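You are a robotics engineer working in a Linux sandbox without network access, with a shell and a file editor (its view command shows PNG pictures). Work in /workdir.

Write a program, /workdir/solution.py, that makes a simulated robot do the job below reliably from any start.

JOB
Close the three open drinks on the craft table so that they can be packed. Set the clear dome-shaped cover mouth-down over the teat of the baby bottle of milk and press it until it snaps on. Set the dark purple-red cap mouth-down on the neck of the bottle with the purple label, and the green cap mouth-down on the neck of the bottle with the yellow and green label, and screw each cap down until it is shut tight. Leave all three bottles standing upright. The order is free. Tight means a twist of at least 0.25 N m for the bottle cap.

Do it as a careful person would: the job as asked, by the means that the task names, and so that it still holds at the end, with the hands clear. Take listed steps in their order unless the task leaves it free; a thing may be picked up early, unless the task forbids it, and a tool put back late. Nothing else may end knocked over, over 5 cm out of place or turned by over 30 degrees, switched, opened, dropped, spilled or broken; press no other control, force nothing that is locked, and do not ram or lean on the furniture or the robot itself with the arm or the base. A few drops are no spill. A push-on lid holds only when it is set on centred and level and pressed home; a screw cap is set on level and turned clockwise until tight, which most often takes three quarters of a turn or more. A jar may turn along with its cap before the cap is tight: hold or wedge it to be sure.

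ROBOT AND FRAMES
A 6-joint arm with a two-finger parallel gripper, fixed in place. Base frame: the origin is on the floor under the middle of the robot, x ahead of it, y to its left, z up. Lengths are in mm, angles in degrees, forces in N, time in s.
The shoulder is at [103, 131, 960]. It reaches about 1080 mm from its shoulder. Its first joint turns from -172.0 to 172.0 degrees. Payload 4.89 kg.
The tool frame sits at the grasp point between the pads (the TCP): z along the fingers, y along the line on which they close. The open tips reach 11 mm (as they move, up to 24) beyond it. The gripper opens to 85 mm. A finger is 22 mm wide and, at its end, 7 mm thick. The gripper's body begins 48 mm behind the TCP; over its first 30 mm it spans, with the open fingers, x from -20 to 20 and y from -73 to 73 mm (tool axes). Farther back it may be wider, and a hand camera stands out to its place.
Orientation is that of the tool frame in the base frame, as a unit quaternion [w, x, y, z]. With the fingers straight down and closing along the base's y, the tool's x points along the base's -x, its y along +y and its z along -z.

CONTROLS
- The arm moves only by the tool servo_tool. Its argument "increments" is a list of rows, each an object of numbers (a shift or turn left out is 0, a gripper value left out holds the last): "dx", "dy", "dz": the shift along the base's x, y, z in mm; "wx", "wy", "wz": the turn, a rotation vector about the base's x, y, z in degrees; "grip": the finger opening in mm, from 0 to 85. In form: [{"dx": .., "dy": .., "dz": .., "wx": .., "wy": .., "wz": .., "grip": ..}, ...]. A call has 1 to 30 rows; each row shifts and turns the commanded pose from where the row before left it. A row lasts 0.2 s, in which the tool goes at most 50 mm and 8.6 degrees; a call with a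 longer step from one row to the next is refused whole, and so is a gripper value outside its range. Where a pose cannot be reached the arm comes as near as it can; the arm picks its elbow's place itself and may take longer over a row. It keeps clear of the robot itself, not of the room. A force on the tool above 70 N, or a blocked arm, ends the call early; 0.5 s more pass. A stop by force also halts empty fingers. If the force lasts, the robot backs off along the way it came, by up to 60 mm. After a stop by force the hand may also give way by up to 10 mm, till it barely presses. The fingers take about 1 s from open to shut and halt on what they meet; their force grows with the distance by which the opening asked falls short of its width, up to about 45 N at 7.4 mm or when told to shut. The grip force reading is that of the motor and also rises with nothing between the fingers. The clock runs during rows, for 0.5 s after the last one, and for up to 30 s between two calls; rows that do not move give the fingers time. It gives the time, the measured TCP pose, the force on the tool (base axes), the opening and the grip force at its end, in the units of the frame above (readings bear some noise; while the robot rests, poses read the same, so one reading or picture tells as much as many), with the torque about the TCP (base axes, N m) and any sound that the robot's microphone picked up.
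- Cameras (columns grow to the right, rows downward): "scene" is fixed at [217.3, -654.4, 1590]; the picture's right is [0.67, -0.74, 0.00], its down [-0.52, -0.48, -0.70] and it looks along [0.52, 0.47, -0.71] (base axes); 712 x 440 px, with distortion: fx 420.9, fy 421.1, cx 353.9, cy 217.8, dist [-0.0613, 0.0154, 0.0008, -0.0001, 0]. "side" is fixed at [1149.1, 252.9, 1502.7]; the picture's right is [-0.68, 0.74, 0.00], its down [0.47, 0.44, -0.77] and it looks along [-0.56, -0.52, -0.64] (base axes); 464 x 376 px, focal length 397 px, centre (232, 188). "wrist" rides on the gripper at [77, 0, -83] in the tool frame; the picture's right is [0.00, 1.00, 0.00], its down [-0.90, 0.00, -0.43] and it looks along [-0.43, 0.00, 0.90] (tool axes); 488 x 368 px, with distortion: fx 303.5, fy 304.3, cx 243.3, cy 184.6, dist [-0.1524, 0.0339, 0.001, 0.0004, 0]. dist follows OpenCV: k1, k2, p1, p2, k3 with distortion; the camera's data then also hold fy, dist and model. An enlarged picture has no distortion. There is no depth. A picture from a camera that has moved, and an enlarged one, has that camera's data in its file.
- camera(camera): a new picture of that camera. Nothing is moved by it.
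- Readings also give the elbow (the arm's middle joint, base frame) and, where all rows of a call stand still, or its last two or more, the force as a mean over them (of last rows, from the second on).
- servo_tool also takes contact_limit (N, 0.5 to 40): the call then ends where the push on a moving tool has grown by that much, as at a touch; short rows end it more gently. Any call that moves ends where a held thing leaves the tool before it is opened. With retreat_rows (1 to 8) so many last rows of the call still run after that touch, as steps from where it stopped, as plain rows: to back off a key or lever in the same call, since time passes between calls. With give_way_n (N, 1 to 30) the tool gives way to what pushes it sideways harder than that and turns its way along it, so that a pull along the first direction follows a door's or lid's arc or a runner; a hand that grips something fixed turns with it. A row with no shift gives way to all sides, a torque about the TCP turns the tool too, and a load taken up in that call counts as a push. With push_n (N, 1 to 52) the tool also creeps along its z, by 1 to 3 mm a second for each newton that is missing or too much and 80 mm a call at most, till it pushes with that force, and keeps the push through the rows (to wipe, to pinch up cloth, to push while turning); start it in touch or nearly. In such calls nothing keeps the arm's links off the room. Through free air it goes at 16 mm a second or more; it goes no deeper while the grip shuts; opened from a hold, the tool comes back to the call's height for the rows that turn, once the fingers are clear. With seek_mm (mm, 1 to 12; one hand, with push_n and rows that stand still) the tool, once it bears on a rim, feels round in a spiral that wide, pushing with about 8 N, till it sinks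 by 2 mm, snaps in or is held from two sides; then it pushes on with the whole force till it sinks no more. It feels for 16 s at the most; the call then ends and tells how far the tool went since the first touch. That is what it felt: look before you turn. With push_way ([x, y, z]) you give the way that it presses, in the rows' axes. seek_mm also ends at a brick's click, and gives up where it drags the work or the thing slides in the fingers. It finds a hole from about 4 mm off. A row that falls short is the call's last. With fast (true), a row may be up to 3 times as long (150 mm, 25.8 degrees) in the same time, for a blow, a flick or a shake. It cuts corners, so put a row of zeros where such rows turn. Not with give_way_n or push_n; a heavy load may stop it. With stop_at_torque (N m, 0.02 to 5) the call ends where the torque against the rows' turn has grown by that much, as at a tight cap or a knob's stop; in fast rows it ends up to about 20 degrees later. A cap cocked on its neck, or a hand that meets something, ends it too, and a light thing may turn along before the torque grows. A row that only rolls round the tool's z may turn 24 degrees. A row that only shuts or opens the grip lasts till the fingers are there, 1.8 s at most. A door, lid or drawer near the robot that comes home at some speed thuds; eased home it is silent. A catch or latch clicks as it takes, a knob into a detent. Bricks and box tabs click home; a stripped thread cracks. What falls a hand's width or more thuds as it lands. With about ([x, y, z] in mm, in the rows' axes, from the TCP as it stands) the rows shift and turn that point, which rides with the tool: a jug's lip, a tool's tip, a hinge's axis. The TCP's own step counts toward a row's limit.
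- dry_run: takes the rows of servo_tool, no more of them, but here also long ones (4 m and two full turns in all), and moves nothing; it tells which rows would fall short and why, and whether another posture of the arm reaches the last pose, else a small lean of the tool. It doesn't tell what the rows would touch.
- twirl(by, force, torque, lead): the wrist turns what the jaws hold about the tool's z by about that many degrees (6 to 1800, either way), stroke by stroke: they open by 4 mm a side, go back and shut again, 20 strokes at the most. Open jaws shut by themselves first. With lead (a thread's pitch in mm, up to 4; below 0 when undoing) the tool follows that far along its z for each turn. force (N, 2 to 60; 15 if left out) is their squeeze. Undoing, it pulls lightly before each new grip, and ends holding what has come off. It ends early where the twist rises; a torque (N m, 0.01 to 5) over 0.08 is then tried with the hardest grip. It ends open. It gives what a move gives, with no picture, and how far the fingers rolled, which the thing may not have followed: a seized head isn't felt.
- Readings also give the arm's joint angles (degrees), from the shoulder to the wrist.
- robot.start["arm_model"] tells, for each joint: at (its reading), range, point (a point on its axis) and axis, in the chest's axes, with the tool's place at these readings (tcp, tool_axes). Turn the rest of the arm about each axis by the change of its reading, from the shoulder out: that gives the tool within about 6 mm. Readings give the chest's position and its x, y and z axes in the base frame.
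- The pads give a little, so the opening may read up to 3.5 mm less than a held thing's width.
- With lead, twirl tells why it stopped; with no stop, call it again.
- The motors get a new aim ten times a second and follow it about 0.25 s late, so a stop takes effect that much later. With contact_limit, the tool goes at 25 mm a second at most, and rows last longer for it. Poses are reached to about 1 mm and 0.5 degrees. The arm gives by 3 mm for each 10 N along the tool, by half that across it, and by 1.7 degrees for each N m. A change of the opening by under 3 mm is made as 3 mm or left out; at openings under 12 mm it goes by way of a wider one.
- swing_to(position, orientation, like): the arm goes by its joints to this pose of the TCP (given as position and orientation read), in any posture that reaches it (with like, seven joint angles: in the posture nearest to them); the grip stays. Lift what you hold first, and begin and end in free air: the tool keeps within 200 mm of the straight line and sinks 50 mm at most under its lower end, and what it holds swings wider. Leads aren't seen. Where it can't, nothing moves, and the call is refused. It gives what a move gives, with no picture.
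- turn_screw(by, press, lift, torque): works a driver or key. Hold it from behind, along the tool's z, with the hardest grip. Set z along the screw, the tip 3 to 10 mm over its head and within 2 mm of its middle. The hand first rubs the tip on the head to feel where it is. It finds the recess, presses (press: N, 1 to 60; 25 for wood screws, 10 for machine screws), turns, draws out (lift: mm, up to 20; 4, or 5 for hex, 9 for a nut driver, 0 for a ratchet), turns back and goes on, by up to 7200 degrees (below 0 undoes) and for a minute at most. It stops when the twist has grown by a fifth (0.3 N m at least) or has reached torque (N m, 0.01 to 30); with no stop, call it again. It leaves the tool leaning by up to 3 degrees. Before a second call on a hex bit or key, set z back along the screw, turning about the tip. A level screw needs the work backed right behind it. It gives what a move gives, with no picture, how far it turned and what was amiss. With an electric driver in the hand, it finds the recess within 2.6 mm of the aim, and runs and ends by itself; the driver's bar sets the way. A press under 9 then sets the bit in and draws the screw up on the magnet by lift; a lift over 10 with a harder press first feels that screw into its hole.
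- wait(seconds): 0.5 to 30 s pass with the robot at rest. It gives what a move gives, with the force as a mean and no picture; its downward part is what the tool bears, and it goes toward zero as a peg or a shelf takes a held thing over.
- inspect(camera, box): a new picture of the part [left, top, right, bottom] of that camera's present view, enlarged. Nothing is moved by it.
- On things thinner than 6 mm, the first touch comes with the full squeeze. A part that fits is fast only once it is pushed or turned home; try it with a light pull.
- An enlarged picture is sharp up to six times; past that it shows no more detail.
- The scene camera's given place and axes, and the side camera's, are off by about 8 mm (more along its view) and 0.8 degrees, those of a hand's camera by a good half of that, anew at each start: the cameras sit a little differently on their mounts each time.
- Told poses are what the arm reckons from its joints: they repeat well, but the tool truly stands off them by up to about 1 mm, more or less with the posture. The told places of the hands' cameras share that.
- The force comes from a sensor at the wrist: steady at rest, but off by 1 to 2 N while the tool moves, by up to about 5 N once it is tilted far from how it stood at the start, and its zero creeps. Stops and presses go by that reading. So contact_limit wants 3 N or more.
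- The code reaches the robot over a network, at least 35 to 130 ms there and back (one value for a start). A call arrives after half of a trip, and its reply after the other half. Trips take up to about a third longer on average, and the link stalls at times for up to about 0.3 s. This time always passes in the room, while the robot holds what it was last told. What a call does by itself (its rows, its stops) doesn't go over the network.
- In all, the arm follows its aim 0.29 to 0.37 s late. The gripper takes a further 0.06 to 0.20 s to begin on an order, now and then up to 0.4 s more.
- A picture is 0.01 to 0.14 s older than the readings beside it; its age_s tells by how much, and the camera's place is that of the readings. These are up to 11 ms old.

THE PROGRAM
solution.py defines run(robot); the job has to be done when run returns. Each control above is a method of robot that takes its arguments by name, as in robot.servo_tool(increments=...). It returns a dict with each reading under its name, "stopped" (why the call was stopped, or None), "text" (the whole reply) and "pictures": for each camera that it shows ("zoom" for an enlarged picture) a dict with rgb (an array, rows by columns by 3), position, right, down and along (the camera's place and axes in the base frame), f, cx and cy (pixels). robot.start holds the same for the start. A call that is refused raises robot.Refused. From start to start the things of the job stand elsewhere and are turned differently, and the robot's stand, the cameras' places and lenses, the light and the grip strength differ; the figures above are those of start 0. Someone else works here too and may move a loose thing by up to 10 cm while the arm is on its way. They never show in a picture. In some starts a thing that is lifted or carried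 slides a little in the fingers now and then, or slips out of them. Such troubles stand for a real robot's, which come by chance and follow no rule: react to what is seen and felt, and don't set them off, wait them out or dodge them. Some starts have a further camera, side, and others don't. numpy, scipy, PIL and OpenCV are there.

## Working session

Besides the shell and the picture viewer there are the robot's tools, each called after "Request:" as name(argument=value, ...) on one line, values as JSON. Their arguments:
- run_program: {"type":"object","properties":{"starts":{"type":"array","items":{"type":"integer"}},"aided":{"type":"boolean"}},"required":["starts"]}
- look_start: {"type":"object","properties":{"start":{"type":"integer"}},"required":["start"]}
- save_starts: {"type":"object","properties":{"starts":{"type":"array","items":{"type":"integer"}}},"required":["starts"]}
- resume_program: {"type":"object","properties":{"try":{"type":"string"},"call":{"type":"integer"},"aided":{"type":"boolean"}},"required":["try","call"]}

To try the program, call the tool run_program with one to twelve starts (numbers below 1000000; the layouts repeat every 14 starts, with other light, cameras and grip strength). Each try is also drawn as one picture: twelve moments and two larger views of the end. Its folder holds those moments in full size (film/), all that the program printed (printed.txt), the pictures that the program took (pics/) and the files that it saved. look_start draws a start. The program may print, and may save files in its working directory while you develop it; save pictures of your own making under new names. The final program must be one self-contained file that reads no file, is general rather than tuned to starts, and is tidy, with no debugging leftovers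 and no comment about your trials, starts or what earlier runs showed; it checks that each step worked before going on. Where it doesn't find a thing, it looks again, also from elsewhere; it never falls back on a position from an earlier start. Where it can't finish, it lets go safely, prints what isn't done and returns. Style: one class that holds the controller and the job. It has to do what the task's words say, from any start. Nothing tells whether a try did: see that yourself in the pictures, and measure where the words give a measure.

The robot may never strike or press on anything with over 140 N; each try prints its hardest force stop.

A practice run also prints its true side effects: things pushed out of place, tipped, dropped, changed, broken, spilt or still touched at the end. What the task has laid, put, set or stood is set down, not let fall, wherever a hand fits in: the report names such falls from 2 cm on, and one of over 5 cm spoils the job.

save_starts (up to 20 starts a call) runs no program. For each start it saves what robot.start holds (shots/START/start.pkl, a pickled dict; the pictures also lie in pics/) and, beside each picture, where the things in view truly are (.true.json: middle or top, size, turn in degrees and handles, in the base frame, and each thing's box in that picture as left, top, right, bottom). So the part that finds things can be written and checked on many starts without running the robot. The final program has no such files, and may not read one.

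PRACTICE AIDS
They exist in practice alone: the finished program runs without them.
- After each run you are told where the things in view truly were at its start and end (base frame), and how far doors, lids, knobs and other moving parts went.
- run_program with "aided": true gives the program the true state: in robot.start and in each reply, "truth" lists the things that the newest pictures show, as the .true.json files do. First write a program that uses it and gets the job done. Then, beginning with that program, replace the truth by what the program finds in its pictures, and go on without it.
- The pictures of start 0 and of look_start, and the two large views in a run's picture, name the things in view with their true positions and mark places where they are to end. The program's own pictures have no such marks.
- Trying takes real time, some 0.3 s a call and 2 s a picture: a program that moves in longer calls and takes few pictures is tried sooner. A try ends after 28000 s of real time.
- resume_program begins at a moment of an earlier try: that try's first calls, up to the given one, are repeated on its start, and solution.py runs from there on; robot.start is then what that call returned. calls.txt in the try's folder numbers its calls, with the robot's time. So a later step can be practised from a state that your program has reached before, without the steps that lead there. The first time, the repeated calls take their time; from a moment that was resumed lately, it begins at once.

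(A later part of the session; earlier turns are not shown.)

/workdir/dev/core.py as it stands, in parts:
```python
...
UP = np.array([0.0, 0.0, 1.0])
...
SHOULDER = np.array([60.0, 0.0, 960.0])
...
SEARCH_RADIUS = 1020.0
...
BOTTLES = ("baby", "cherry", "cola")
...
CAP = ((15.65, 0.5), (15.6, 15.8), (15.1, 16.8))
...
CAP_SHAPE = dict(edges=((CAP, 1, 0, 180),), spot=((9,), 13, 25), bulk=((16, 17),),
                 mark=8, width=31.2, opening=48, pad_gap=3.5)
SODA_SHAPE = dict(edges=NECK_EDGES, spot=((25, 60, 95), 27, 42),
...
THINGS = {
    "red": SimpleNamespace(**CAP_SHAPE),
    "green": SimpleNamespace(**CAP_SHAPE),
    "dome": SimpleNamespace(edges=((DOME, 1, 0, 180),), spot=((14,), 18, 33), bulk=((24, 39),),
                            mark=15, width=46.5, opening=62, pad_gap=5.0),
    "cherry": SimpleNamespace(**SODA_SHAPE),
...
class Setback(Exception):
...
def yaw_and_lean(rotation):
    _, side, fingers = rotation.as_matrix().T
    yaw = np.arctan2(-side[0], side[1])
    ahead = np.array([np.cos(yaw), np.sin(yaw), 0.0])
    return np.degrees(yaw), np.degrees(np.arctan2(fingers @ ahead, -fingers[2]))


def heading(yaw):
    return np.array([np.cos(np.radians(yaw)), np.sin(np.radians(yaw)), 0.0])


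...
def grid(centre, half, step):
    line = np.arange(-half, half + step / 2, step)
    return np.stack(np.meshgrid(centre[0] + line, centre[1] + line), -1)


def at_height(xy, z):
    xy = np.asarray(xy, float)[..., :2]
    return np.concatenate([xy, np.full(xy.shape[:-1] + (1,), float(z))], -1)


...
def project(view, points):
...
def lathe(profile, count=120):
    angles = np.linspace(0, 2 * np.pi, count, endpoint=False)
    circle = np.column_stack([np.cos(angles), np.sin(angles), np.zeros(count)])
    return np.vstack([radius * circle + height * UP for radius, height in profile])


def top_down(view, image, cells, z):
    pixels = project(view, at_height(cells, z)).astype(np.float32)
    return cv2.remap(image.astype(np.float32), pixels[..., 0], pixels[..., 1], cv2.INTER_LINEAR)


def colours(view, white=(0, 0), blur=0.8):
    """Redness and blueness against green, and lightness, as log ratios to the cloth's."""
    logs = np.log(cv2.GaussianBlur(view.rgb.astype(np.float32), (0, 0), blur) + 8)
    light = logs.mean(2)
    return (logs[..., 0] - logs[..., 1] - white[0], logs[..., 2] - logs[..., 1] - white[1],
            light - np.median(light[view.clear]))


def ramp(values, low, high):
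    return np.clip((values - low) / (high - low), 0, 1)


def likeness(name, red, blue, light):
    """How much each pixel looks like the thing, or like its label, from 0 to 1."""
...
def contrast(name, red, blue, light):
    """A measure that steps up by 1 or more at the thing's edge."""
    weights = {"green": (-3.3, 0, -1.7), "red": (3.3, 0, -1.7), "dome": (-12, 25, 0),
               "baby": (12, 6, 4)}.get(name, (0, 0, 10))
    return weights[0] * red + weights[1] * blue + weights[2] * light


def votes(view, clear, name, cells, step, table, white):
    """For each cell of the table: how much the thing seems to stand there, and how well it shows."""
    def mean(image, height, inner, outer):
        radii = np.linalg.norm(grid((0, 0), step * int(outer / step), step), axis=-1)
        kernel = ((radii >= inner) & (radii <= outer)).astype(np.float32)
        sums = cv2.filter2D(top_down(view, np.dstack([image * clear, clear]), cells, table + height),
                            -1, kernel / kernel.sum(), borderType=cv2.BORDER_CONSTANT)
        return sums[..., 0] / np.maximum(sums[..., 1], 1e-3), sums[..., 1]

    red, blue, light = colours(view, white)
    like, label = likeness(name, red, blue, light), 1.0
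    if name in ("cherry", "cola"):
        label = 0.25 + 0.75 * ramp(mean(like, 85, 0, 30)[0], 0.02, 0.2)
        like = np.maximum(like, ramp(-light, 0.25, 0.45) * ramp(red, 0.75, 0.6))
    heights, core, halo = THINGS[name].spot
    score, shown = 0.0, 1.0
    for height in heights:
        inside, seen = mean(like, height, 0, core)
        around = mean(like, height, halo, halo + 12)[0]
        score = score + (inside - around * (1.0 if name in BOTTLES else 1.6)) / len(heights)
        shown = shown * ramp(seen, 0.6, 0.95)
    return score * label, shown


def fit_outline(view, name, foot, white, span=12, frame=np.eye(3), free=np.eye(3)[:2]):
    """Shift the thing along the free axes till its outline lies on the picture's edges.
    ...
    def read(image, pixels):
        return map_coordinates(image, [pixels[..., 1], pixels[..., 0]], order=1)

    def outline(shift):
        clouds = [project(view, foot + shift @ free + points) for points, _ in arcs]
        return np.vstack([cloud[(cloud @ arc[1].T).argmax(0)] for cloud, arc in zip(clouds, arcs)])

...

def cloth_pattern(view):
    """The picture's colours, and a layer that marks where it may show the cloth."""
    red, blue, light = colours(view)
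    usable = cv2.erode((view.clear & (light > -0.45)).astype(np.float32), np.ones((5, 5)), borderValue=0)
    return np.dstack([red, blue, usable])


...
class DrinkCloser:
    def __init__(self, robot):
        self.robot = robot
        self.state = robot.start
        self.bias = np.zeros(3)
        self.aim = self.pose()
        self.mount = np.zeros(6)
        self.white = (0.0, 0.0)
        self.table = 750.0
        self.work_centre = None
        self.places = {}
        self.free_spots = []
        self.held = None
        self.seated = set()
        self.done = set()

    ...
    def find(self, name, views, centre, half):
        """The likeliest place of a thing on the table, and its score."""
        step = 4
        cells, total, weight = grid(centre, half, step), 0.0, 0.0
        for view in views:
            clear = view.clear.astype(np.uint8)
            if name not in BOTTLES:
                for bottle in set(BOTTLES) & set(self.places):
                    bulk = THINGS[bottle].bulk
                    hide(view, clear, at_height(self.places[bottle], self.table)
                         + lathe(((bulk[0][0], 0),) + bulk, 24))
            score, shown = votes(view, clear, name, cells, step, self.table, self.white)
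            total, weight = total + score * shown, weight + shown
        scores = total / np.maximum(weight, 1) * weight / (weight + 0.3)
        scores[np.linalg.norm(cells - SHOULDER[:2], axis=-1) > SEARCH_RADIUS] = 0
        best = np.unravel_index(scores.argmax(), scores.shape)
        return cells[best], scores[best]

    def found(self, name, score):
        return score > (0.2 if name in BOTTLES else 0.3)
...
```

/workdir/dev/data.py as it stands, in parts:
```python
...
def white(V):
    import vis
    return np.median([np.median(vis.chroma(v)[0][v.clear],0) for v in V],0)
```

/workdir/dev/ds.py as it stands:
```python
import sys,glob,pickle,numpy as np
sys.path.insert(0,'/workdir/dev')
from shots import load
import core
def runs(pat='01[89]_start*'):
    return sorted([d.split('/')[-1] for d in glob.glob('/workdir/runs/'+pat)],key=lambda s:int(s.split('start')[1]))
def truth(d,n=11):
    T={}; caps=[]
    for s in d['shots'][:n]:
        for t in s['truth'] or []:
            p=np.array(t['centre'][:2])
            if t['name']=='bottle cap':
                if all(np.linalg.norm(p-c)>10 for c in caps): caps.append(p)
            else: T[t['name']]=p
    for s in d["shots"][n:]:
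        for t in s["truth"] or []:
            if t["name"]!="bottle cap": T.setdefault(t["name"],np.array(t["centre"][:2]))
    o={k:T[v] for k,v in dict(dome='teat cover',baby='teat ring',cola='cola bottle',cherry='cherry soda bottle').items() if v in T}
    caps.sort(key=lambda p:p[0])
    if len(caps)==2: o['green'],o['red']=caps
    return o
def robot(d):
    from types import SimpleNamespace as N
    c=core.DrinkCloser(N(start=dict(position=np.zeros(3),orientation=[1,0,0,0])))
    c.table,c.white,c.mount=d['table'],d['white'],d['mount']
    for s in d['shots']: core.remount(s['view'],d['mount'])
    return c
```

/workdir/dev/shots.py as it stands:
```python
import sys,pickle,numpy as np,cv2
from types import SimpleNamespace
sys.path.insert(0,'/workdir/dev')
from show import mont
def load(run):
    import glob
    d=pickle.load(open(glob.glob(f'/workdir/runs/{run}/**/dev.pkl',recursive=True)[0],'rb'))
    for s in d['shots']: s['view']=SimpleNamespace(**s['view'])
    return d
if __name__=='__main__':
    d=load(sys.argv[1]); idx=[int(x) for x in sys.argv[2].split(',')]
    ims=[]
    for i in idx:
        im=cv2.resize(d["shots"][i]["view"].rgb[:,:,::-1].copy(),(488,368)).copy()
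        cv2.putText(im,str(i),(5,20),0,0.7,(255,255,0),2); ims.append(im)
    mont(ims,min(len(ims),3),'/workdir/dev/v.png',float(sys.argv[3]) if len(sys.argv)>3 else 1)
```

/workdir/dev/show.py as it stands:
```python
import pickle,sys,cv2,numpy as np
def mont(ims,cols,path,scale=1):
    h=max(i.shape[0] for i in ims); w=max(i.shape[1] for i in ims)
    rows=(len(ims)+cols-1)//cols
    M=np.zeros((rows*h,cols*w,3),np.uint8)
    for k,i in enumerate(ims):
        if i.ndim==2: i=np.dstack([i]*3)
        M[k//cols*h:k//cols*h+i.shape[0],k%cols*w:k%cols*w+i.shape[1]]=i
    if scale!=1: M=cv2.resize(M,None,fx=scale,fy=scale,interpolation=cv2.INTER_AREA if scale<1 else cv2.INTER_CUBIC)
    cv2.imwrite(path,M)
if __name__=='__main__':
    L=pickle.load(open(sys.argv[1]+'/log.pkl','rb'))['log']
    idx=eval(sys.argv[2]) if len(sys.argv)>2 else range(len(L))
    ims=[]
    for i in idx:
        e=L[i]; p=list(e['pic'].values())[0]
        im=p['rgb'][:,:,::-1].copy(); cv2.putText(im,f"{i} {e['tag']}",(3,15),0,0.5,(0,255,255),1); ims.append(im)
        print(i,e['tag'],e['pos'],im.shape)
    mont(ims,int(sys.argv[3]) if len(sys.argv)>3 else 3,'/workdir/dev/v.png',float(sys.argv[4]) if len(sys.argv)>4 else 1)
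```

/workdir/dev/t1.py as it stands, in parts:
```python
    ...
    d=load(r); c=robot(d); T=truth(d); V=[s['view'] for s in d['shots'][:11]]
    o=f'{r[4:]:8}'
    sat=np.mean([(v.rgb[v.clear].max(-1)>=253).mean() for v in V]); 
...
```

View /workdir/dev/v.png

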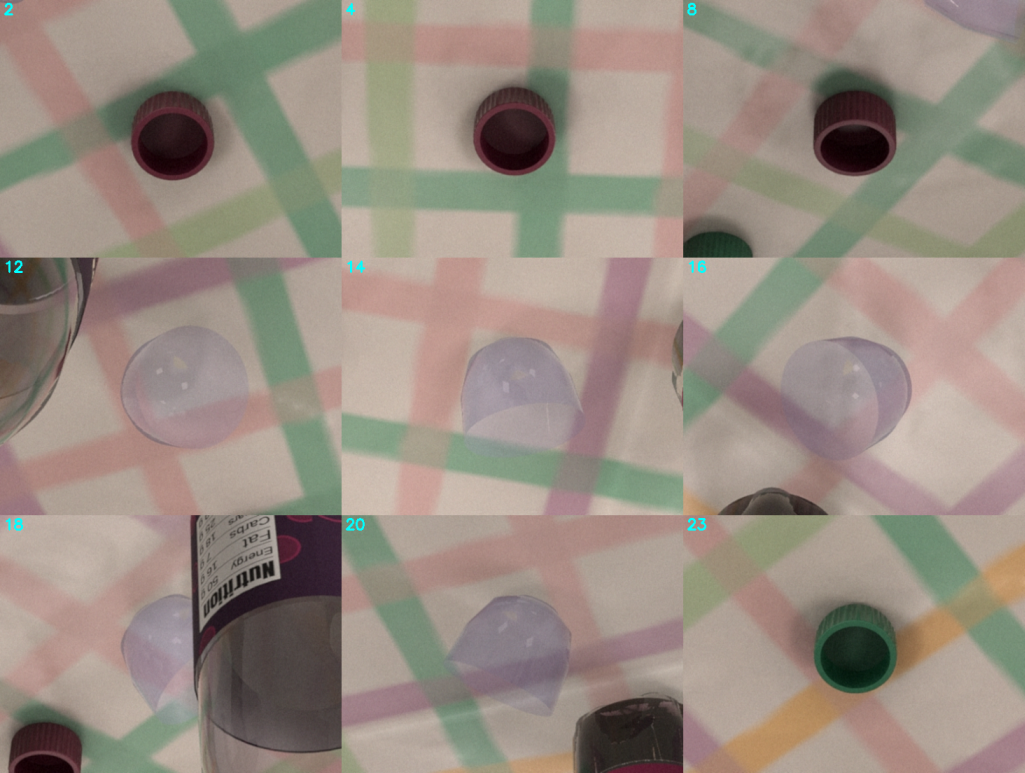

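```bash
cd /workdir/dev && python - <<'EOF'
s=open('core.py').read()
s=s.replace('''def cloth_pattern(view):''','''def frame_of(tilt, azimuth):
    """Axes of a thing whose top is tilted from upright toward an azimuth."""
    return Rotation.from_euler("ZY", [azimuth, tilt], degrees=True).as_matrix()


def silhouette_scores(view, like, body, cells):
    """For each shift of a convex body within the cells, how well its outline parts like from unlike."""
    middle, count = body.mean(0), len(cells)
    rays = body - view.eye
    spots = view.eye[:2] + rays[:, :2] * (middle[2] - view.eye[2]) / rays[:, 2:]
    shape = np.zeros((81, 81), np.uint8)
    cv2.fillConvexPoly(shape, cv2.convexHull(((spots - middle[:2] + 40) * 16).astype(np.int32)), 1, shift=4)
    disc = cv2.getStructuringElement(cv2.MORPH_ELLIPSE, (5, 5))
    inner, outer = shape - cv2.erode(shape, disc), cv2.dilate(shape, disc) - shape
    kernel = inner / inner.sum() - outer / outer.sum()
    return cv2.filter2D(top_down(view, like, cells, middle[2]), -1, kernel)[count // 3:-count // 3, count // 3:-count // 3]


def hollowness(view, middle, frame):
    """How much darker than its rim the inside of the cap's face that is turned to the camera shows.

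    Positive if that face is the frame's foot, negative if it is its top; near 0 for a shut face.
    """
    sight = view.eye - middle
    facing = frame[:, 2] @ sight / np.linalg.norm(sight)
    if abs(facing) < 0.3:
        return 0.0
    light = colours(view)[2]
    height = np.sign(facing) * CAP[-1][1] / 2
    rim, inside = (map_coordinates(light, project(view, middle + lathe(rings) @ frame.T).T[::-1], order=1).mean()
                   for rings in (((14.2, height),), ((11.5, height), (9.0, height))))
    return -facing * max(rim - inside, 0)


def posture(views, name, place, table, white):
    """How a cover lies on the table: its middle, its axis from mouth to top, and a score."""
    profile = THINGS[name].edges[0][0]
    body = lathe(profile, 36) - profile[-1][1] / 2 * UP
    cells = grid(place, 66, 1)
    likes = [likeness(name, *colours(view, white, 2.0)) for view in views]
    best = (-1,)
    for tilt, height in THINGS[name].rests:
        for azimuth in range(0, 360 if tilt % 180 else 1, 10):
            frame = frame_of(tilt, azimuth)
            points = at_height(place, table + height) + body @ frame.T
            scores = np.mean([silhouette_scores(view, like, points, at_height(place, table + height), cells)
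                              for view, like in zip(views, likes)], 0)
            cell = np.unravel_index(scores.argmax(), scores.shape)
            best = max(best, (scores[cell], tilt, azimuth, height, cell))
    score, tilt, azimuth, height, cell = best
    return at_height(cells[cell], table + height), frame_of(tilt, azimuth), score


def cloth_pattern(view):''')
s=s.replace('''def silhouette_scores(view, like, body, cells):
    """For each shift of a convex body within the cells, how well its outline parts like from unlike."""
    middle, count = body.mean(0), len(cells)
''','''def silhouette_scores(view, like, body, middle, cells):
    """For each cell that a convex body's middle may be at, how well its outline parts like from unlike."""
''').replace("kernel)[count // 3:-count // 3, count // 3:-count // 3]","kernel)")
s=s.replace("mark=8, width=31.2,","rests=((0, 8.4), (90, 15.6)), mark=8, width=31.2,")
s=s.replace("                            mark=15, width=46.5,","                            rests=((0, 19.5), (99, 18), (120, 20), (142, 20), (180, 19.5)),\n                            mark=15, width=46.5,")
open('core.py','w').write(s)
EOF
cat > t4.py <<'EOF'
from ds import *
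from core import *
import time
for run,sets in (('023_start5',[('red',17,26),('red',27,36),('dome',39,48),('dome',49,58),('green',61,70),('green',71,80),('green',82,91)]),('024_start5',[('red',2,11),('dome',12,21),('green',23,32)])):
    d=load(run); c=robot(d)
    for name,a,b in sets:
        S=d['shots'][a:b:2]; V=[s['view'] for s in S]
        v=V[0]; t=min([t for t in d['shots'][a-1]['truth'] if 'cap' in t['name'] or 'cover' in t['name']],key=lambda t:np.linalg.norm(project(v,[t['centre']])[0]-[244,184]))
        for sub in ([0,1,2],[2,3,4],[0,1,2,3,4]):
            t0=time.time(); W=[V[i] for i in sub]
            m,F,sc=posture(W,name,np.array(t['centre'][:2])+[7,-6],d['table'],d['white'])
            print(name,t['tilt'],'->',np.round(m-t['centre'],1),round(np.degrees(np.arccos(F[2,2]))),round(np.degrees(np.arctan2(F[1,2],F[0,2]))),round(sc,2),np.round([hollowness(v,m,F) for v in W],2) if name!='dome' else '',round(time.time()-t0,1))
EOF
python t4.py
```

```text
red 0 -> [-2.   0.  -0.1] 0 0 0.46 [-0.   -0.01 -0.  ] 0.3
red 0 -> [-1.   1.  -0.1] 0 0 0.31 [-0.   -0.   -0.07] 0.3
red 0 -> [-1.   0.  -0.1] 0 0 0.37 [-0.02 -0.01 -0.   -0.   -0.02] 0.4
red 90 -> [-2.   0.  -0.9] 90 -20 0.55 [-0.14  0.09  0.  ] 0.3
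red 90 -> [-1.   1.  -0.9] 90 -20 0.44 [0.   0.   0.11] 0.3
red 90 -> [-1.   1.  -0.9] 90 -20 0.45 [-0.16  0.04  0.    0.    0.11] 0.4
dome 0 -> [-1.  0. -0.] 0 0 0.32  0.7
dome 0 -> [-1.  0. -0.] 0 0 0.27  0.7
dome 0 -> [-1.  0. -0.] 0 0 0.26  1.2
dome 99 -> [-1.   0.  -0.5] 99 160 0.55  0.7
dome 99 -> [-1.   1.  -0.5] 99 160 0.47  0.7
dome 99 -> [-1.   0.  -0.5] 99 160 0.49  1.2
green 0 -> [1.  2.  7.1] 90 180 0.32 [0. 0. 0.] 0.3
green 0 -> [-2.   0.  -0.1] 0 0 0.31 [-0.   -0.02 -0.  ] 0.3
green 0 -> [-1.   2.  -0.1] 0 0 0.3 [-0.09 -0.   -0.07 -0.   -0.08] 0.4
green 88 -> [-1.   1.  -0.9] 90 -30 0.51 [-0.2   0.02  0.  ] 0.2
green 88 -> [ 0.   2.  -0.9] 90 150 0.42 [ 0.    0.   -0.09] 0.3
green 88 -> [-1.   1.  -0.9] 90 -30 0.44 [-0.2   0.02  0.    0.    0.02] 0.4
green 0 -> [-2.   0.  -0.1] 0 0 0.34 [-0.02 -0.   -0.  ] 0.3
green 0 -> [-2.  -1.  -0.1] 0 0 0.31 [-0.   -0.04 -0.  ] 0.3
green 0 -> [-2.   0.  -0.1] 0 0 0.33 [-0.02 -0.   -0.   -0.   -0.  ] 0.4
red 180 -> [-2.   0.  -0.1] 0 0 0.4 [-0.67 -0.62 -0.66] 0.3
red 180 -> [-2.   0.  -0.1] 0 0 0.38 [-0.66 -0.87 -0.63] 0.3
red 180 -> [-2.   0.  -0.1] 0 0 0.41 [-0.67 -0.62 -0.66 -0.87 -0.63] 0.5
dome 142 -> [ 0.   0.  -0.5] 142 170 0.55  0.7
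dome 142 -> [ 0.   0.  -0.5] 142 170 0.53  0.7
dome 142 -> [ 0.   0.  -0.5] 142 170 0.53  1.2
green 180 -> [-1.   1.  -0.1] 0 0 0.36 [-0.71 -0.8  -0.81] 0.3
green 180 -> [-2.   1.  -0.1] 0 0 0.33 [-0.63 -0.59 -0.66] 0.3
green 180 -> [-2.   1.  -0.1] 0 0 0.35 [-0.61 -0.54 -0.63 -0.59 -0.66] 0.4
```

```bash
cd /workdir/dev && python - <<'EOF'
s=open('core.py').read()
a=s.index('def silhouette_scores'); b=s.index('def cloth_pattern')
s=s[:a]+'''def slopes_of(image, blur):
    image = cv2.GaussianBlur(image.astype(np.float32), (0, 0), blur)
    return np.gradient(image)


def silhouette_scores(view, slopes, body, middle):
    """For each cell at which a convex body's middle may lie, how well the edges bear out its outline."""
    rays = body - view.eye
    spots = view.eye[:2] + rays[:, :2] * (middle[2] - view.eye[2]) / rays[:, 2:]
    shape = np.zeros((81, 81), np.uint8)
    cv2.fillConvexPoly(shape, cv2.convexHull(((spots - middle[:2] + 40) * 16).astype(np.int32)), 1, shift=4)
    kernels = np.gradient(cv2.GaussianBlur(shape.astype(np.float32), (0, 0), 0.6))
    return sum(cv2.filter2D(slope, -1, kernel) for slope, kernel in zip(slopes, kernels)) / np.hypot(*kernels).sum()


def hollowness(view, name, middle, frame, white):
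    """How hollow the cap's face toward the camera shows: above 0 for the frame's foot, below for its top."""
    sight, half = view.eye - middle, CAP[-1][1] / 2 * frame[:, 2]
    facing = frame[:, 2] @ sight / np.linalg.norm(sight)
    foot, quality = fit_outline(view, name, middle - half, white, 3, frame)
    if abs(facing) < 0.3 or quality < 0.3:
        return 0.0
    face, light = foot + (1 + np.sign(facing)) * half, colours(view)[2]
    rim, inside = (np.median(map_coordinates(light, project(view, face + lathe(rings) @ frame.T).T[::-1]))
                   for rings in (((14.0, 0),), ((11.5, 0), (10.0, 0))))
    return -facing * max(rim - inside, 0)


def posture(views, name, place, table, white):
    """How a cover lies on the table: its middle, its axis from mouth to top, and how well it shows."""
    profile = THINGS[name].edges[0][0]
    body = lathe(profile, 36) - profile[-1][1] / 2 * UP
    cells, best = grid(place, 70, 1), (-1,)
    images = [contrast(name, *colours(view, white, 1.5)) for view in views]
    for tilt, height in THINGS[name].rests:
        middle, slopes = at_height(place, table + height), []
        for view, image in zip(views, images):
            slope = np.array(np.gradient(top_down(view, image, cells, middle[2])))
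            slopes.append(slope / (np.hypot(*slope) + 0.15) * (top_down(view, view.clear, cells, middle[2]) > 0.99))
        for azimuth in range(0, 360 if tilt % 180 else 1, 10):
            frame = Rotation.from_euler("ZY", [azimuth, tilt], degrees=True).as_matrix()
            scores = np.mean([silhouette_scores(view, slope, middle + body @ frame.T, middle)
                              for view, slope in zip(views, slopes)], 0)
            if scores.max() > best[0]:
                cell = np.unravel_index(scores.argmax(), scores.shape)
                best = scores[cell], at_height(cells[cell], middle[2]), frame
    score, middle, frame = best
    axis = frame[:, 2]
    if name != "dome":
        hollow = [hollowness(view, name, middle, frame, white) for view in views]
        print(np.round(hollow,2),end=' ')
        if np.mean(hollow) < -0.2 * axis[2]:
            axis = -axis
    return middle, axis, score


'''+s[b:]
a=s.index('def frame_of'); b=s.index('def silhouette_scores')
s=s[:a]+s[b:]
open('core.py','w').write(s)
EOF
sed -i 's/m,F,sc=posture/m,A,sc=posture/; s/F\[2,2\]/A[2]/; s/F\[1,2\],F\[0,2\]/A[1],A[0]/; s/np.round(\[hollowness(v,m,F) for v in W\],2) if name!=.dome. else ..,//' t4.py; python t4.py
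```

```text
[-0.   -0.01 -0.  ] red 0 -> [-1.   0.  -0.1] 0 0 0.74 0.4
[-0. -0. -0.] red 0 -> [-2.   0.  -0.1] 0 0 0.6 0.4
[-0.   -0.01 -0.   -0.   -0.01] red 0 -> [-1.   0.  -0.1] 0 0 0.66 0.7
[ 0.22 -0.    0.  ] red 90 -> [-1.   0.  -0.9] 90 160 0.77 0.4
[0. 0. 0.] red 90 -> [-1.   0.  -0.9] 90 -20 0.74 0.4
[-0.23  0.    0.    0.    0.  ] red 90 -> [-1.   0.  -0.9] 90 160 0.75 0.7
dome 0 -> [-1.  1. -0.] 0 0 0.7 0.9
dome 0 -> [-1.  1. -0.] 0 0 0.48 1.0
dome 0 -> [-1.  1. -0.] 0 0 0.57 1.6
dome 99 -> [-1.   0.  -0.5] 99 160 0.71 0.9
dome 99 -> [-1.   0.  -0.5] 99 160 0.58 0.9
dome 99 -> [-1.   0.  -0.5] 99 160 0.64 1.6
[-0. -0. -0.] green 0 -> [-1.   1.  -0.1] 0 0 0.75 0.4
[-0. -0. -0.] green 0 -> [-1.   1.  -0.1] 0 0 0.76 0.4
[-0. -0. -0. -0. -0.] green 0 -> [-1.   1.  -0.1] 0 0 0.76 0.7
[-0.25  0.    0.  ] green 88 -> [-1.   1.  -0.9] 90 150 0.76 0.4
[0. 0. 0.] green 88 -> [-1.   1.  -0.9] 90 -30 0.71 0.4
[-0.25  0.    0.    0.    0.  ] green 88 -> [-1.   1.  -0.9] 90 150 0.73 0.7
[-0. -0. -0.] green 0 -> [-1.   0.  -0.1] 0 0 0.78 0.4
[-0. -0. -0.] green 0 -> [-1.   0.  -0.1] 0 0 0.76 0.4
[-0. -0. -0. -0. -0.] green 0 -> [-1.   0.  -0.1] 0 0 0.77 0.7
[-0.76 -0.82 -1.13] red 180 -> [-1.   0.  -0.1] 180 -180 0.79 0.4
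[-1.13 -1.02 -0.91] red 180 -> [-1.   0.  -0.1] 180 -180 0.8 0.4
[-0.76 -0.82 -1.13 -1.02 -0.91] red 180 -> [-1.   0.  -0.1] 180 -180 0.8 0.7
dome 142 -> [ 0.   1.  -0.5] 142 160 0.72 1.0
dome 142 -> [ 0.   0.  -0.5] 142 170 0.6 1.0
dome 142 -> [ 0.   1.  -0.5] 142 160 0.64 1.6
[-0.71 -0.8  -1.03] green 180 -> [-1.   1.  -0.1] 180 -180 0.78 0.4
[-1.03 -0.89 -0.82] green 180 -> [-1.   1.  -0.1] 180 -180 0.78 0.4
[-0.71 -0.8  -1.03 -0.89 -0.82] green 180 -> [-1.   1.  -0.1] 180 -180 0.78 0.7
```

```bash
cd /workdir/dev && python - <<'EOF'
s=open('core.py').read()
s=s.replace('''    if abs(facing) < 0.3 or quality < 0.3:
        return 0.0''','''    if abs(facing) < 0.25 or quality < 0.3:
        return 0.0''')
s=s.replace("return -facing * max(rim - inside, 0)","return -facing * np.clip(rim - inside - 0.2, -0.2, 0.4)")
s=s.replace('''    """How hollow the cap's face toward the camera shows: above 0 for the frame's foot, below for its top."""''','''    """Above 0 if the face of the cap that shows bears out a mouth at the frame's foot, else below 0."""''')
s=s.replace('''    if name != "dome":
        hollow = [hollowness(view, name, middle, frame, white) for view in views]
        print(np.round(hollow,2),end=' ')
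        if np.mean(hollow) < -0.2 * axis[2]:
            axis = -axis
''','''    if name != "dome" and sum(mouth_evidence(view, name, middle, frame, white) for view in views) < 0:
        axis = -axis
''').replace('def hollowness','def mouth_evidence')
open('core.py','w').write(s)
EOF
python t4.py | awk '{printf "%s %s>%s/%s; ",$1,$2,$(NF-3),$(NF-2)}'; echo
cat > t5.py <<'EOF'
from ds import *
from core import *
import re
res={}
for r in runs():
    d=load(r); c=robot(d)
    l=[x for x in open(f'/workdir/runs/{r}/log.txt') if ' survey ' in x][0]
    bias=np.array(eval(re.findall(r'\[[^\]]*\]',l.split(' survey ')[1])[0]))
    ref=None
    for i,s in enumerate(d['shots']):
        h=s['held']
        if not h or s['view'].dist.any(): continue
        R=Rotation.from_quat(np.roll(s['ori'],-1)); p=s['pos']+bias; foot0=p+R.apply(h['offset'])
        v=s['view']
        if np.linalg.norm(project(v,[foot0+THINGS[h['name']].mark*UP])[0]-[244,184])>60 or v.lens[0,0]>1100: continue
        yaw=yaw_and_lean(R)[0]; axes=np.array([heading(yaw),heading(yaw+90),UP]); name=h['name']
        frame=axes.T*[1,min(1,s['width']/THINGS[name].width),1]
        foot,q=fit_outline(v,name,foot0,d['white'],8,frame,axes)
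        dd=R.inv().apply(foot-foot0); cam=R.inv().apply(foot-v.eye)
        t=[t for t in s['truth'] if ('cap' in t['name'] or 'cover' in t['name']) and np.linalg.norm(np.array(t['centre'])-p)<50]
        tz=R.inv().apply(np.array(t[0]['centre'])-(19.5 if name=='dome' else 8.4)*UP-foot0)[2] if t else np.nan
        first='sighting' not in h
        if first: ref=cam
        res.setdefault((name=='dome',first),[]).append(np.r_[dd,q,tz,cam-ref,int(r.split('start')[1])])
np.set_printoptions(precision=2,suppress=True,linewidth=150)
for k,v in res.items():
    v=np.array(v); ok=abs(v[:,4])<2.2
    print('dome' if k[0] else 'cap','first' if k[1] else 'second',len(v)); print('  mean',v[ok].mean(0)[:-1]); print('  sd  ',v[ok].std(0)[:-1]); print('  max ',abs(v[ok]).max(0)[:-1],'minq',v[ok,3].min()); print(v[~ok])
EOF
python t5.py
```

```text
red 0>0/0; red 0>0/0; red 0>0/0; red 90>90/160; red 90>90/160; red 90>90/160; dome 0>0/0; dome 0>0/0; dome 0>0/0; dome 99>99/160; dome 99>99/160; dome 99>99/160; green 0>0/0; green 0>0/0; green 0>0/0; green 88>90/150; green 88>90/150; green 88>90/150; green 0>0/0; green 0>0/0; green 0>0/0; red 180>180/-180; red 180>180/-180; red 180>180/-180; dome 142>142/160; dome 142>142/170; dome 142>142/160; green 180>180/-180; green 180>180/-180; green 180>180/-180; 
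dome first 19
  mean [ 0.37  0.48 -0.46  0.74  0.15  0.    0.    0.  ]
  sd   [0.9  0.97 0.74 0.1  0.74 0.   0.   0.  ]
  max  [2.07 1.89 1.56 0.96 1.86 0.   0.   0.  ] minq 0.5866666666666667
[]
dome second 18
  mean [ 1.22  0.25 -1.19  0.68 -0.04  0.68 -0.24 -0.63]
  sd   [0.84 0.78 0.7  0.11 0.71 0.54 0.88 0.96]
  max  [2.83 1.62 2.53 0.92 1.36 2.07 2.22 2.99] minq 0.5263157894736842
[[ 2.17 -0.19  3.03  0.47  5.5   1.12 -0.14  3.93 12.  ]]
cap first 41
  mean [ 0.37  0.05 -0.53  0.98 -0.69  0.    0.    0.  ]
  sd   [0.33 0.3  0.39 0.02 0.61 0.   0.   0.  ]
  max  [1.28 0.69 1.57 1.   1.97 0.   0.   0.  ] minq 0.9272727272727272
[]
cap second 40
  mean [ 0.07  0.03 -0.44  1.   -0.32 -0.2   0.01  0.03]
  sd   [0.41 0.34 0.62 0.01 0.72 0.28 0.26 0.47]
  max  [1.07 1.05 2.32 1.   2.11 0.66 0.61 1.29] minq 0.9107142857142857
[[ 0.29 -0.14 -2.64  1.   -2.54  0.03  0.14 -2.21  3.  ]
 [-0.38  0.25 -1.39  1.   -2.76 -0.64  0.11 -0.81 13.  ]
 [ 0.1   0.26 -7.11  1.   -7.04  0.11  0.01 -6.44 19.  ]]
```

```bash
cd /workdir/dev && python - <<'EOF'
import json,glob,numpy as np
R={}
for s in range(82):
    T={}
    for f in glob.glob(f'/workdir/shots/{s}/pics/*.true.json'):
        for t in json.load(open(f))['things']: T[t['name']]=t['centre']
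    R.setdefault(s%14,[]).append([round(np.hypot(T[k][0]-60,T[k][1])) if k in T else None for k in('teat ring','cherry soda bottle','cola bottle')])
for k,v in R.items(): print(k,v)
EOF
grep -c " top " ../runs/01[89]_*/log.txt | tr '\n' ' ' | sed 's/..\/runs\///g;s/\/log.txt//g'
```

```text
0 [[897, 844, 800], [897, 844, 800], [897, 844, 801], [897, 844, 800], [897, 844, 800], [897, 844, 801]]
1 [[757, 593, 694], [757, 593, 694], [757, 593, 694], [757, 593, 694], [757, 593, 694], [757, 593, 694]]
2 [[811, 691, 525], [811, 690, 525], [811, 690, 525], [811, 691, 525], [811, 690, 525], [811, 690, 525]]
3 [[689, 626, 788], [690, 626, 788], [690, 626, 788], [689, 626, 788], [689, 626, 788], [689, 626, 788]]
4 [[752, 659, 759], [752, 659, 759], [752, 660, 759], [752, 659, 759], [752, 659, 759], [752, 660, 759]]
5 [[699, 653, 856], [699, 653, 855], [699, 653, 856], [699, 653, 855], [699, 653, 855], [699, 653, 856]]
6 [[885, 663, 720], [885, 663, 720], [885, 663, 720], [885, 663, 721], [885, 663, 720], [885, 663, 720]]
7 [[878, 690, 638], [None, None, None], [878, 690, 638], [878, 690, 638], [878, 690, 638], [878, 690, 638]]
8 [[820, 825, 699], [None, None, None], [820, 825, 699], [820, 825, 699], [820, 825, 699], [820, 825, 699]]
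9 [[737, 644, 666], [738, 644, 666], [737, 644, 666], [737, 644, 666], [738, 644, 666], [738, 644, 666]]
10 [[858, 797, 804], [858, 797, 804], [858, 798, 804], [858, 798, 804], [858, 797, 804], [858, 797, 804]]
11 [[703, 527, 683], [703, 527, 683], [703, 527, 683], [703, 527, 683], [703, 527, 683], [703, 527, 683]]
12 [[759, 640, 742], [759, 640, 742], [759, 640, 742], [759, 640, 742], [759, 640, 742]]
13 [[672, 734, 742], [672, 734, 742], [672, 734, 742], [672, 734, 742], [672, 734, 742]]
018_start10:0 018_start2:1 018_start3:1 018_start5:1 018_start6:2 018_start7:2 018_start8:1 018_start9:2 019_start11:0 019_start12:2 019_start13:0 019_start14:1 019_start15:2 019_start16:2 019_start17:2 019_start18:2 019_start19:0 019_start20:2 019_start21:2 019_start22:1 
```

```bash
cd /workdir/dev && cat > t6.py <<'EOF'
from ds import *
from core import *
import core
def ev(r,idx=range(11)):
    d=load(r); c=robot(d); T=truth(d); V=[d['shots'][i]['view'] for i in idx]
    c.white=np.median([np.median(np.dstack(core.colours(v)[:2])[v.clear],0) for v in V],0)
    o=f'{r[4:]:8}'
    for name in BOTTLES+('dome','red','green'):
        if name not in T: continue
        p,s=c.find(name,V,T[name],30); 
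        c.dismissed=[(name,T[name])]
        q,s2=c.find(name,V,np.array([650,-280]),560); c.dismissed=[]
        c.places[name]=T[name]
        o+=f' {name} {np.linalg.norm(p-T[name]):2.0f} {s:.2f}/{s2:.2f}'
    print(o)
if __name__=='__main__':
    for r in (runs() if len(sys.argv)<2 else sys.argv[1:]): ev(r)
EOF
python - <<'EOF'
s=open('core.py').read()
s=s.replace('''        scores[np.linalg.norm(cells - SHOULDER[:2], axis=-1) > SEARCH_RADIUS] = 0
''','''        scores[np.linalg.norm(cells - SHOULDER[:2], axis=-1) > SEARCH_RADIUS] = 0
        for other, place in self.dismissed:
            if other == name:
                scores[np.linalg.norm(cells - place, axis=-1) < 45] = 0
''').replace('''        self.free_spots = []
''','''        self.free_spots = []
        self.dismissed = []
''')
open('core.py','w').write(s)
EOF
python t6.py
```

```text
start2   baby 14 0.58/0.08 cherry  3 0.26/0.09 cola  3 0.28/0.17 dome  3 0.92/0.38 red  3 0.73/0.00 green  3 0.87/0.02
start3   baby  3 0.53/0.06 cherry  3 0.32/0.11 cola  8 0.59/0.31 dome  6 0.92/0.22 red  3 0.94/0.00 green  3 0.78/0.01
start5   baby  3 0.48/0.05 cherry  3 0.41/0.10 cola  8 0.52/0.16 dome  3 0.94/0.29 red  3 0.96/0.00 green  3 0.87/0.00
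start6   baby  6 0.58/0.13 cherry  3 0.37/0.10 cola  6 0.53/0.25 dome  6 0.56/0.11 red  3 0.94/0.00 green  3 0.85/0.00
start7   baby 10 0.72/0.08 cherry  3 0.32/0.11 cola  3 0.21/0.15 dome  3 0.94/0.34 red  3 0.95/0.00 green  3 0.86/0.03
start8   baby 12 0.63/0.08 cherry  3 0.42/0.18 cola  3 0.32/0.12 dome  3 0.83/0.25 red  3 0.87/0.00 green  3 0.88/0.02
start9   baby  3 0.41/0.09 cherry  3 0.46/0.11 cola  3 0.47/0.15 dome  6 0.90/0.23 red  3 0.85/0.00 green  3 0.85/0.03
start10  baby 12 0.55/0.09 cherry  6 0.58/0.22 cola  6 0.39/0.14 dome  3 0.87/0.30 red  3 0.85/0.00 green  3 0.90/0.00
start11  baby  8 0.52/0.04 cherry  3 0.48/0.14 cola  6 0.27/0.16 dome  3 0.86/0.27 red  3 0.78/0.00 green  3 0.89/0.01
start12  baby  3 0.58/0.11 cherry  3 0.27/0.23 cola  3 0.48/0.24 dome  3 0.96/0.42 red  3 0.93/0.00 green  3 0.84/0.01
start13  baby  3 0.53/0.09 cherry  8 0.41/0.14 cola  8 0.58/0.27 dome  3 0.88/0.27 red  3 0.92/0.00 green  3 0.89/0.01
start14  baby 10 0.58/0.17 cherry  6 0.32/0.20 cola  6 0.29/0.13 dome  3 0.81/0.25 red  3 0.90/0.00 green  3 0.83/0.00
start15  baby  6 0.60/0.10 cherry  3 0.43/0.21 cola  6 0.54/0.21 dome  6 0.72/0.19
start16  baby  6 0.63/0.06 cherry  3 0.47/0.19 cola  8 0.35/0.15 dome  3 0.94/0.26 red  3 0.95/0.00 green  3 0.86/0.03
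start17  baby  3 0.46/0.12 cherry  8 0.28/0.17 cola  8 0.62/0.24 dome  6 0.90/0.22 red  3 0.87/0.00 green  3 0.76/0.01
start18  baby  8 0.49/0.04 cherry  8 0.48/0.30 cola  6 0.69/0.22 dome  3 0.78/0.46 red  3 0.91/0.00 green  3 0.91/0.00
start19  baby  3 0.52/0.11 cherry  3 0.26/0.10 cola  8 0.66/0.28 dome  6 0.93/0.24 red  3 0.97/0.00 green  3 0.86/0.01
start20  baby 18 0.12/0.05 cherry  6 0.54/0.17 cola  3 0.42/0.17 dome  8 0.38/0.14 red  3 0.93/0.00 green  3 0.91/0.00
start21  baby 10 0.70/0.10 cherry  3 0.33/0.12 cola  3 0.29/0.16 dome  3 0.96/0.30 red  3 0.94/0.00 green  3 0.89/0.01
start22  baby  6 0.56/0.09 cherry  3 0.46/0.30 cola  3 0.35/0.19 dome  3 0.87/0.23 red  3 0.95/0.00 green  3 0.83/0.01
```

```bash
cd /workdir/dev && cat > t7.py <<'EOF'
from ds import *
from core import *
import core
for r in runs():
    d=load(r); c=robot(d); T=truth(d); V=[s['view'] for s in d['shots'][:11]]
    o=f'{r[4:]:8}'
    for name,other in (('cherry','cola'),('cola','cherry')):
        p,s=c.find(name,V,T[name],30); _,so=c.find(name,V,T[other],30)
        c.dismissed=[(name,T[name]),(name,T[other])]
        q,s2=c.find(name,V,np.array([650,-280]),560); c.dismissed=[]
        o+=f' | {name} {s:.2f} other {so:.2f} rest {s2:.2f} at {np.round(q-T[name])} {np.round(q-T[other])}'
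    print(o)
EOF
python t7.py
python - <<'EOF'
from ds import *
from core import *
from show import mont
ims=[]
for r,name in (('018_start7','cola'),('019_start12','cherry'),('019_start19','cherry')):
    d=load(r); c=robot(d); T=truth(d)
    k=0
    for s in d['shots'][:11]:
        v=s['view']; p=project(v,[at_height(T[name],830)])[0]
        if 20<p[0]<468 and 20<p[1]<300 and k<6:
            im=cv2.getRectSubPix(v.rgb[:,:,::-1].copy(),(150,150),tuple(map(float,p))); ims.append(cv2.resize(im,(200,200))); k+=1
    while k<6: ims.append(np.zeros((200,200,3),np.uint8)); k+=1
mont(ims,6,'v.png',0.9)
EOF
```

```text
start2   | cherry 0.26 other 0.10 rest 0.08 at [-287.  184.] [-57. 180.] | cola 0.28 other 0.16 rest 0.14 at [ 303. -380.] [  73. -376.]
start3   | cherry 0.32 other 0.12 rest 0.11 at [  78. -330.] [ 27. -48.] | cola 0.59 other 0.16 rest 0.31 at [-29.  36.] [  22. -246.]
start5   | cherry 0.41 other 0.12 rest 0.08 at [ 133. -316.] [ 24. -41.] | cola 0.52 other 0.15 rest 0.16 at [-36.  27.] [  73. -248.]
start6   | cherry 0.37 other 0.11 rest 0.09 at [ -38. -274.] [ 35. -29.] | cola 0.53 other 0.17 rest 0.25 at [ 3. 47.] [ -70. -198.]
start7   | cherry 0.32 other 0.13 rest 0.07 at [-45.   5.] [194. 222.] | cola 0.21 other 0.15 rest 0.12 at [30. 94.] [-209. -123.]
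start8   | cherry 0.42 other 0.14 rest 0.18 at [-47.   5.] [121.  29.] | cola 0.32 other 0.11 rest 0.12 at [-135.   13.] [-303.  -11.]
start9   | cherry 0.46 other 0.12 rest 0.11 at [37. 26.] [188. 274.] | cola 0.47 other 0.16 rest 0.14 at [ 4. 46.] [-147. -202.]
start10  | cherry 0.58 other 0.10 rest 0.22 at [-39.  23.] [ 76. 149.] | cola 0.39 other 0.16 rest 0.12 at [-4. 45.] [-119.  -81.]
start11  | cherry 0.48 other 0.15 rest 0.14 at [ -1. -47.] [-17. 178.] | cola 0.27 other 0.16 rest 0.11 at [-49.  78.] [ -33. -147.]
start12  | cherry 0.27 other 0.08 rest 0.23 at [-341.  105.] [-45. 541.] | cola 0.48 other 0.17 rest 0.24 at [ 3. 45.] [-293. -391.]
start13  | cherry 0.41 other 0.12 rest 0.14 at [-25.  38.] [210. 292.] | cola 0.58 other 0.16 rest 0.27 at [-10.  44.] [-245. -210.]
start14  | cherry 0.32 other 0.12 rest 0.20 at [-46.   0.] [117. 210.] | cola 0.29 other 0.10 rest 0.13 at [-31.  34.] [-194. -176.]
start15  | cherry 0.43 other 0.11 rest 0.21 at [ 9. 46.] [-142.    2.] | cola 0.54 other 0.18 rest 0.21 at [-2. 46.] [149.  90.]
start16  | cherry 0.47 other 0.14 rest 0.19 at [17. 43.] [247.  40.] | cola 0.35 other 0.14 rest 0.13 at [ 303. -364.] [  73. -361.]
start17  | cherry 0.28 other 0.12 rest 0.17 at [-370.  114.] [-421.  396.] | cola 0.62 other 0.16 rest 0.24 at [-21.  40.] [  30. -242.]
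start18  | cherry 0.48 other 0.15 rest 0.30 at [-40. -22.] [-18. 194.] | cola 0.69 other 0.16 rest 0.22 at [-42.  18.] [ -64. -198.]
start19  | cherry 0.26 other 0.13 rest 0.09 at [ 141. -328.] [ 32. -54.] | cola 0.66 other 0.17 rest 0.28 at [-28.  38.] [  81. -236.]
start20  | cherry 0.54 other 0.14 rest 0.17 at [-34. -30.] [ 39. 215.] | cola 0.42 other 0.15 rest 0.17 at [-97.  11.] [-170. -234.]
start21  | cherry 0.33 other 0.14 rest 0.09 at [-317.  156.] [-79. 374.] | cola 0.29 other 0.16 rest 0.15 at [25. 38.] [-213. -180.]
start22  | cherry 0.46 other 0.12 rest 0.30 at [-11.  45.] [157.  69.] | cola 0.35 other 0.11 rest 0.19 at [-19.  41.] [-187.   17.]
```

View /workdir/dev/v.png

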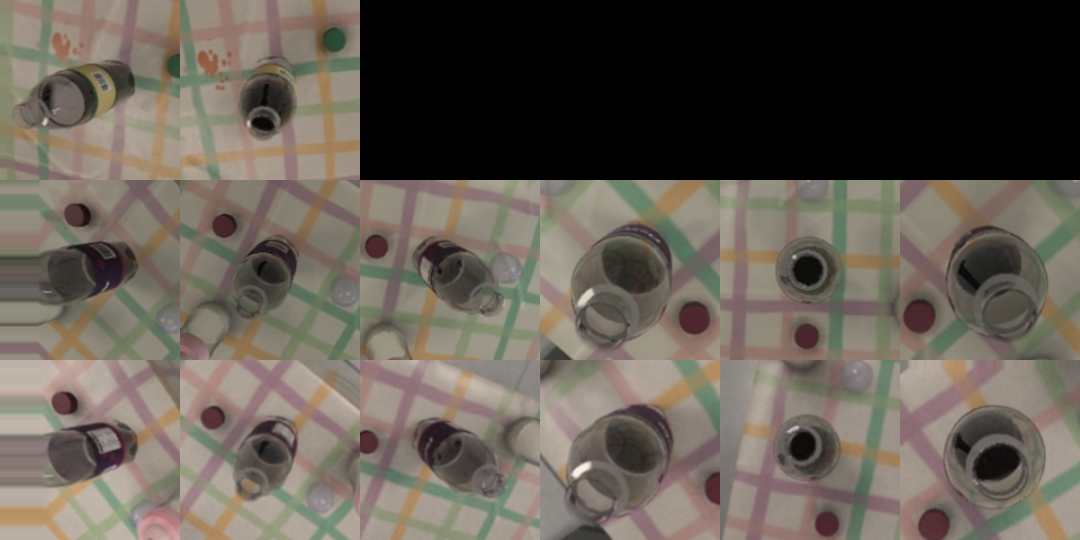

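```bash
cd /workdir/dev && python - <<'EOF'
s=open('core.py').read()
s=s.replace('''    """For each cell of the table: how much the thing seems to stand there, and how well it shows."""''','''    """For each cell of the table: how much the thing and its label seem to be there, and how well it shows."""''')
s=s.replace('''        label = 0.25 + 0.75 * ramp(mean(like, 85, 0, 30)[0], 0.02, 0.2)
''','''        label = ramp(mean(like, 85, 0, 30)[0], 0.02, 0.25)
''')
s=s.replace("    return score * label, shown\n","    return score, label, shown\n")
s=s.replace('''        cells, total, weight = grid(centre, half, step), 0.0, 0.0
''','''        cells, total, labels, weight = grid(centre, half, step), 0.0, 0.0, 0.0
''')
s=s.replace('''            score, shown = votes(view, clear, name, cells, step, self.table, self.white)
            total, weight = total + score * shown, weight + shown
        scores = total / np.maximum(weight, 1) * weight / (weight + 0.3)
''','''            score, label, shown = votes(view, clear, name, cells, step, self.table, self.white)
            total, labels, weight = total + score * shown, labels + label * shown, weight + shown
        scores = total / np.maximum(weight, 1) * weight / (weight + 0.3)
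        scores *= 0.2 + 0.8 * np.minimum(labels / (0.25 * weight + 0.01), 1)
''')
s=s.replace('''    logs = np.log(cv2.GaussianBlur(view.rgb.astype(np.float32), (0, 0), blur) + 8)
    light = logs.mean(2)
    return (logs[..., 0] - logs[..., 1] - white[0], logs[..., 2] - logs[..., 1] - white[1],
            light - np.median(light[view.clear]))
''','''    rgb = cv2.GaussianBlur(view.rgb.astype(np.float32), (0, 0), blur)
    logs = np.log(rgb + 8)
    light, washed_out = logs.mean(2), 1 + 0.9 * ramp(rgb.max(2), 215, 245)
    return ((logs[..., 0] - logs[..., 1] - white[0]) * washed_out,
            (logs[..., 2] - logs[..., 1] - white[1]) * washed_out, light - np.median(light[view.clear]))
''')
s=s.replace("    return np.clip((values - low) / (high - low), 0, 1)","    return np.clip((values - low) / (high - low), 0, 1)")
open('core.py','w').write(s)
EOF
python t7.py | cut -c1-150 | sed 's/ at \[[^]]*\] \[[^]]*\]//g'; python t6.py 019_start20
python - <<'EOF'
from ds import *
from core import *
from show import mont
d=load('019_start20'); c=robot(d); T=truth(d); ims=[]
for i,s in enumerate(d['shots'][:35]):
    v=s['view']; p=project(v,[at_height(T['baby'],890)])[0]
    if 10<p[0]<478 and 10<p[1]<330 and len(ims)<12:
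        cells=grid(T['baby'],12,2); print(i,np.median(top_down(v,v.rgb,cells,892).reshape(-1,3),0),[round(float(np.median(top_down(v,ch,cells,892))),3) for ch in colours(v,d['white'])])
        if len(ims)>8: break
        ims.append(1)
EOF
```

```text
start2   | cherry 0.59 other 0.08 rest 0.10 | cola 0.44 other 0.13 rest 0.19
start3   | cherry 0.64 other 0.10 rest 0.12 | cola 0.59 other 0.13 rest 0.31
start5   | cherry 0.62 other 0.10 rest 0.11 | cola 0.60 other 0.12 rest 0.15
start6   | cherry 0.67 other 0.09 rest 0.07 | cola 0.55 other 0.13 rest 0.30
start7   | cherry 0.59 other 0.10 rest 0.15 | cola 0.47 other 0.12 rest 0.20
start8   | cherry 0.43 other 0.11 rest 0.18 | cola 0.58 other 0.08 rest 0.20
start9   | cherry 0.64 other 0.10 rest 0.16 | cola 0.57 other 0.13 rest 0.18
start10  | cherry 0.65 other 0.08 rest 0.23 | cola 0.46 other 0.13 rest 0.19
start11  | cherry 0.66 other 0.12 rest 0.17 | cola 0.52 other 0.13 rest 0.19
start12  | cherry 0.57 other 0.07 rest 0.25 | cola 0.48 other 0.13 rest 0.28
start13  | cherry 0.64 other 0.09 rest 0.15 | cola 0.59 other 0.13 rest 0.27
start14  | cherry 0.43 other 0.09 rest 0.23 | cola 0.44 other 0.08 rest 0.22
start15  | cherry 0.72 other 0.09 rest 0.18 | cola 0.54 other 0.14 rest 0.21
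start16  | cherry 0.58 other 0.12 rest 0.17 | cola 0.64 other 0.12 rest 0.17
start17  | cherry 0.62 other 0.10 rest 0.28 | cola 0.62 other 0.13 rest 0.30
start18  | cherry 0.67 other 0.12 rest 0.29 | cola 0.70 other 0.13 rest 0.22
start19  | cherry 0.55 other 0.10 rest 0.07 | cola 0.66 other 0.13 rest 0.28
start20  | cherry 0.61 other 0.12 rest 0.16 | cola 0.66 other 0.12 rest 0.27
start21  | cherry 0.64 other 0.11 rest 0.15 | cola 0.62 other 0.13 rest 0.14
start22  | cherry 0.46 other 0.10 rest 0.29 | cola 0.54 other 0.09 rest 0.29
start20  baby 14 0.26/0.13 cherry  6 0.61/0.16 cola  6 0.66/0.27 dome  8 0.68/0.47 red  3 0.93/0.00 green  3 0.91/0.00
0 [254.39844 248.80469 242.27734] [0.05, 0.007, -0.018]
1 [246.08789 208.67578 205.59375] [0.243, -0.011, -0.053]
11 [254.02344 237.875   229.39453] [0.125, -0.02, 0.005]
12 [253.75977 235.28906 228.7168 ] [0.132, -0.029, -0.021]
13 [250.33301 216.5664  209.71875] [0.251, -0.019, -0.058]
19 [254.19824 233.61523 224.27344] [0.159, -0.02, 0.028]
20 [253.66113 230.81836 223.24805] [0.174, -0.021, -0.018]
21 [252.89746 223.71094 217.8164 ] [0.218, -0.019, -0.05]
27 [254.5     239.29688 230.50781] [0.121, -0.022, 0.02]
28 [253.18555 224.1289  218.59375] [0.215, -0.021, -0.024]
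```

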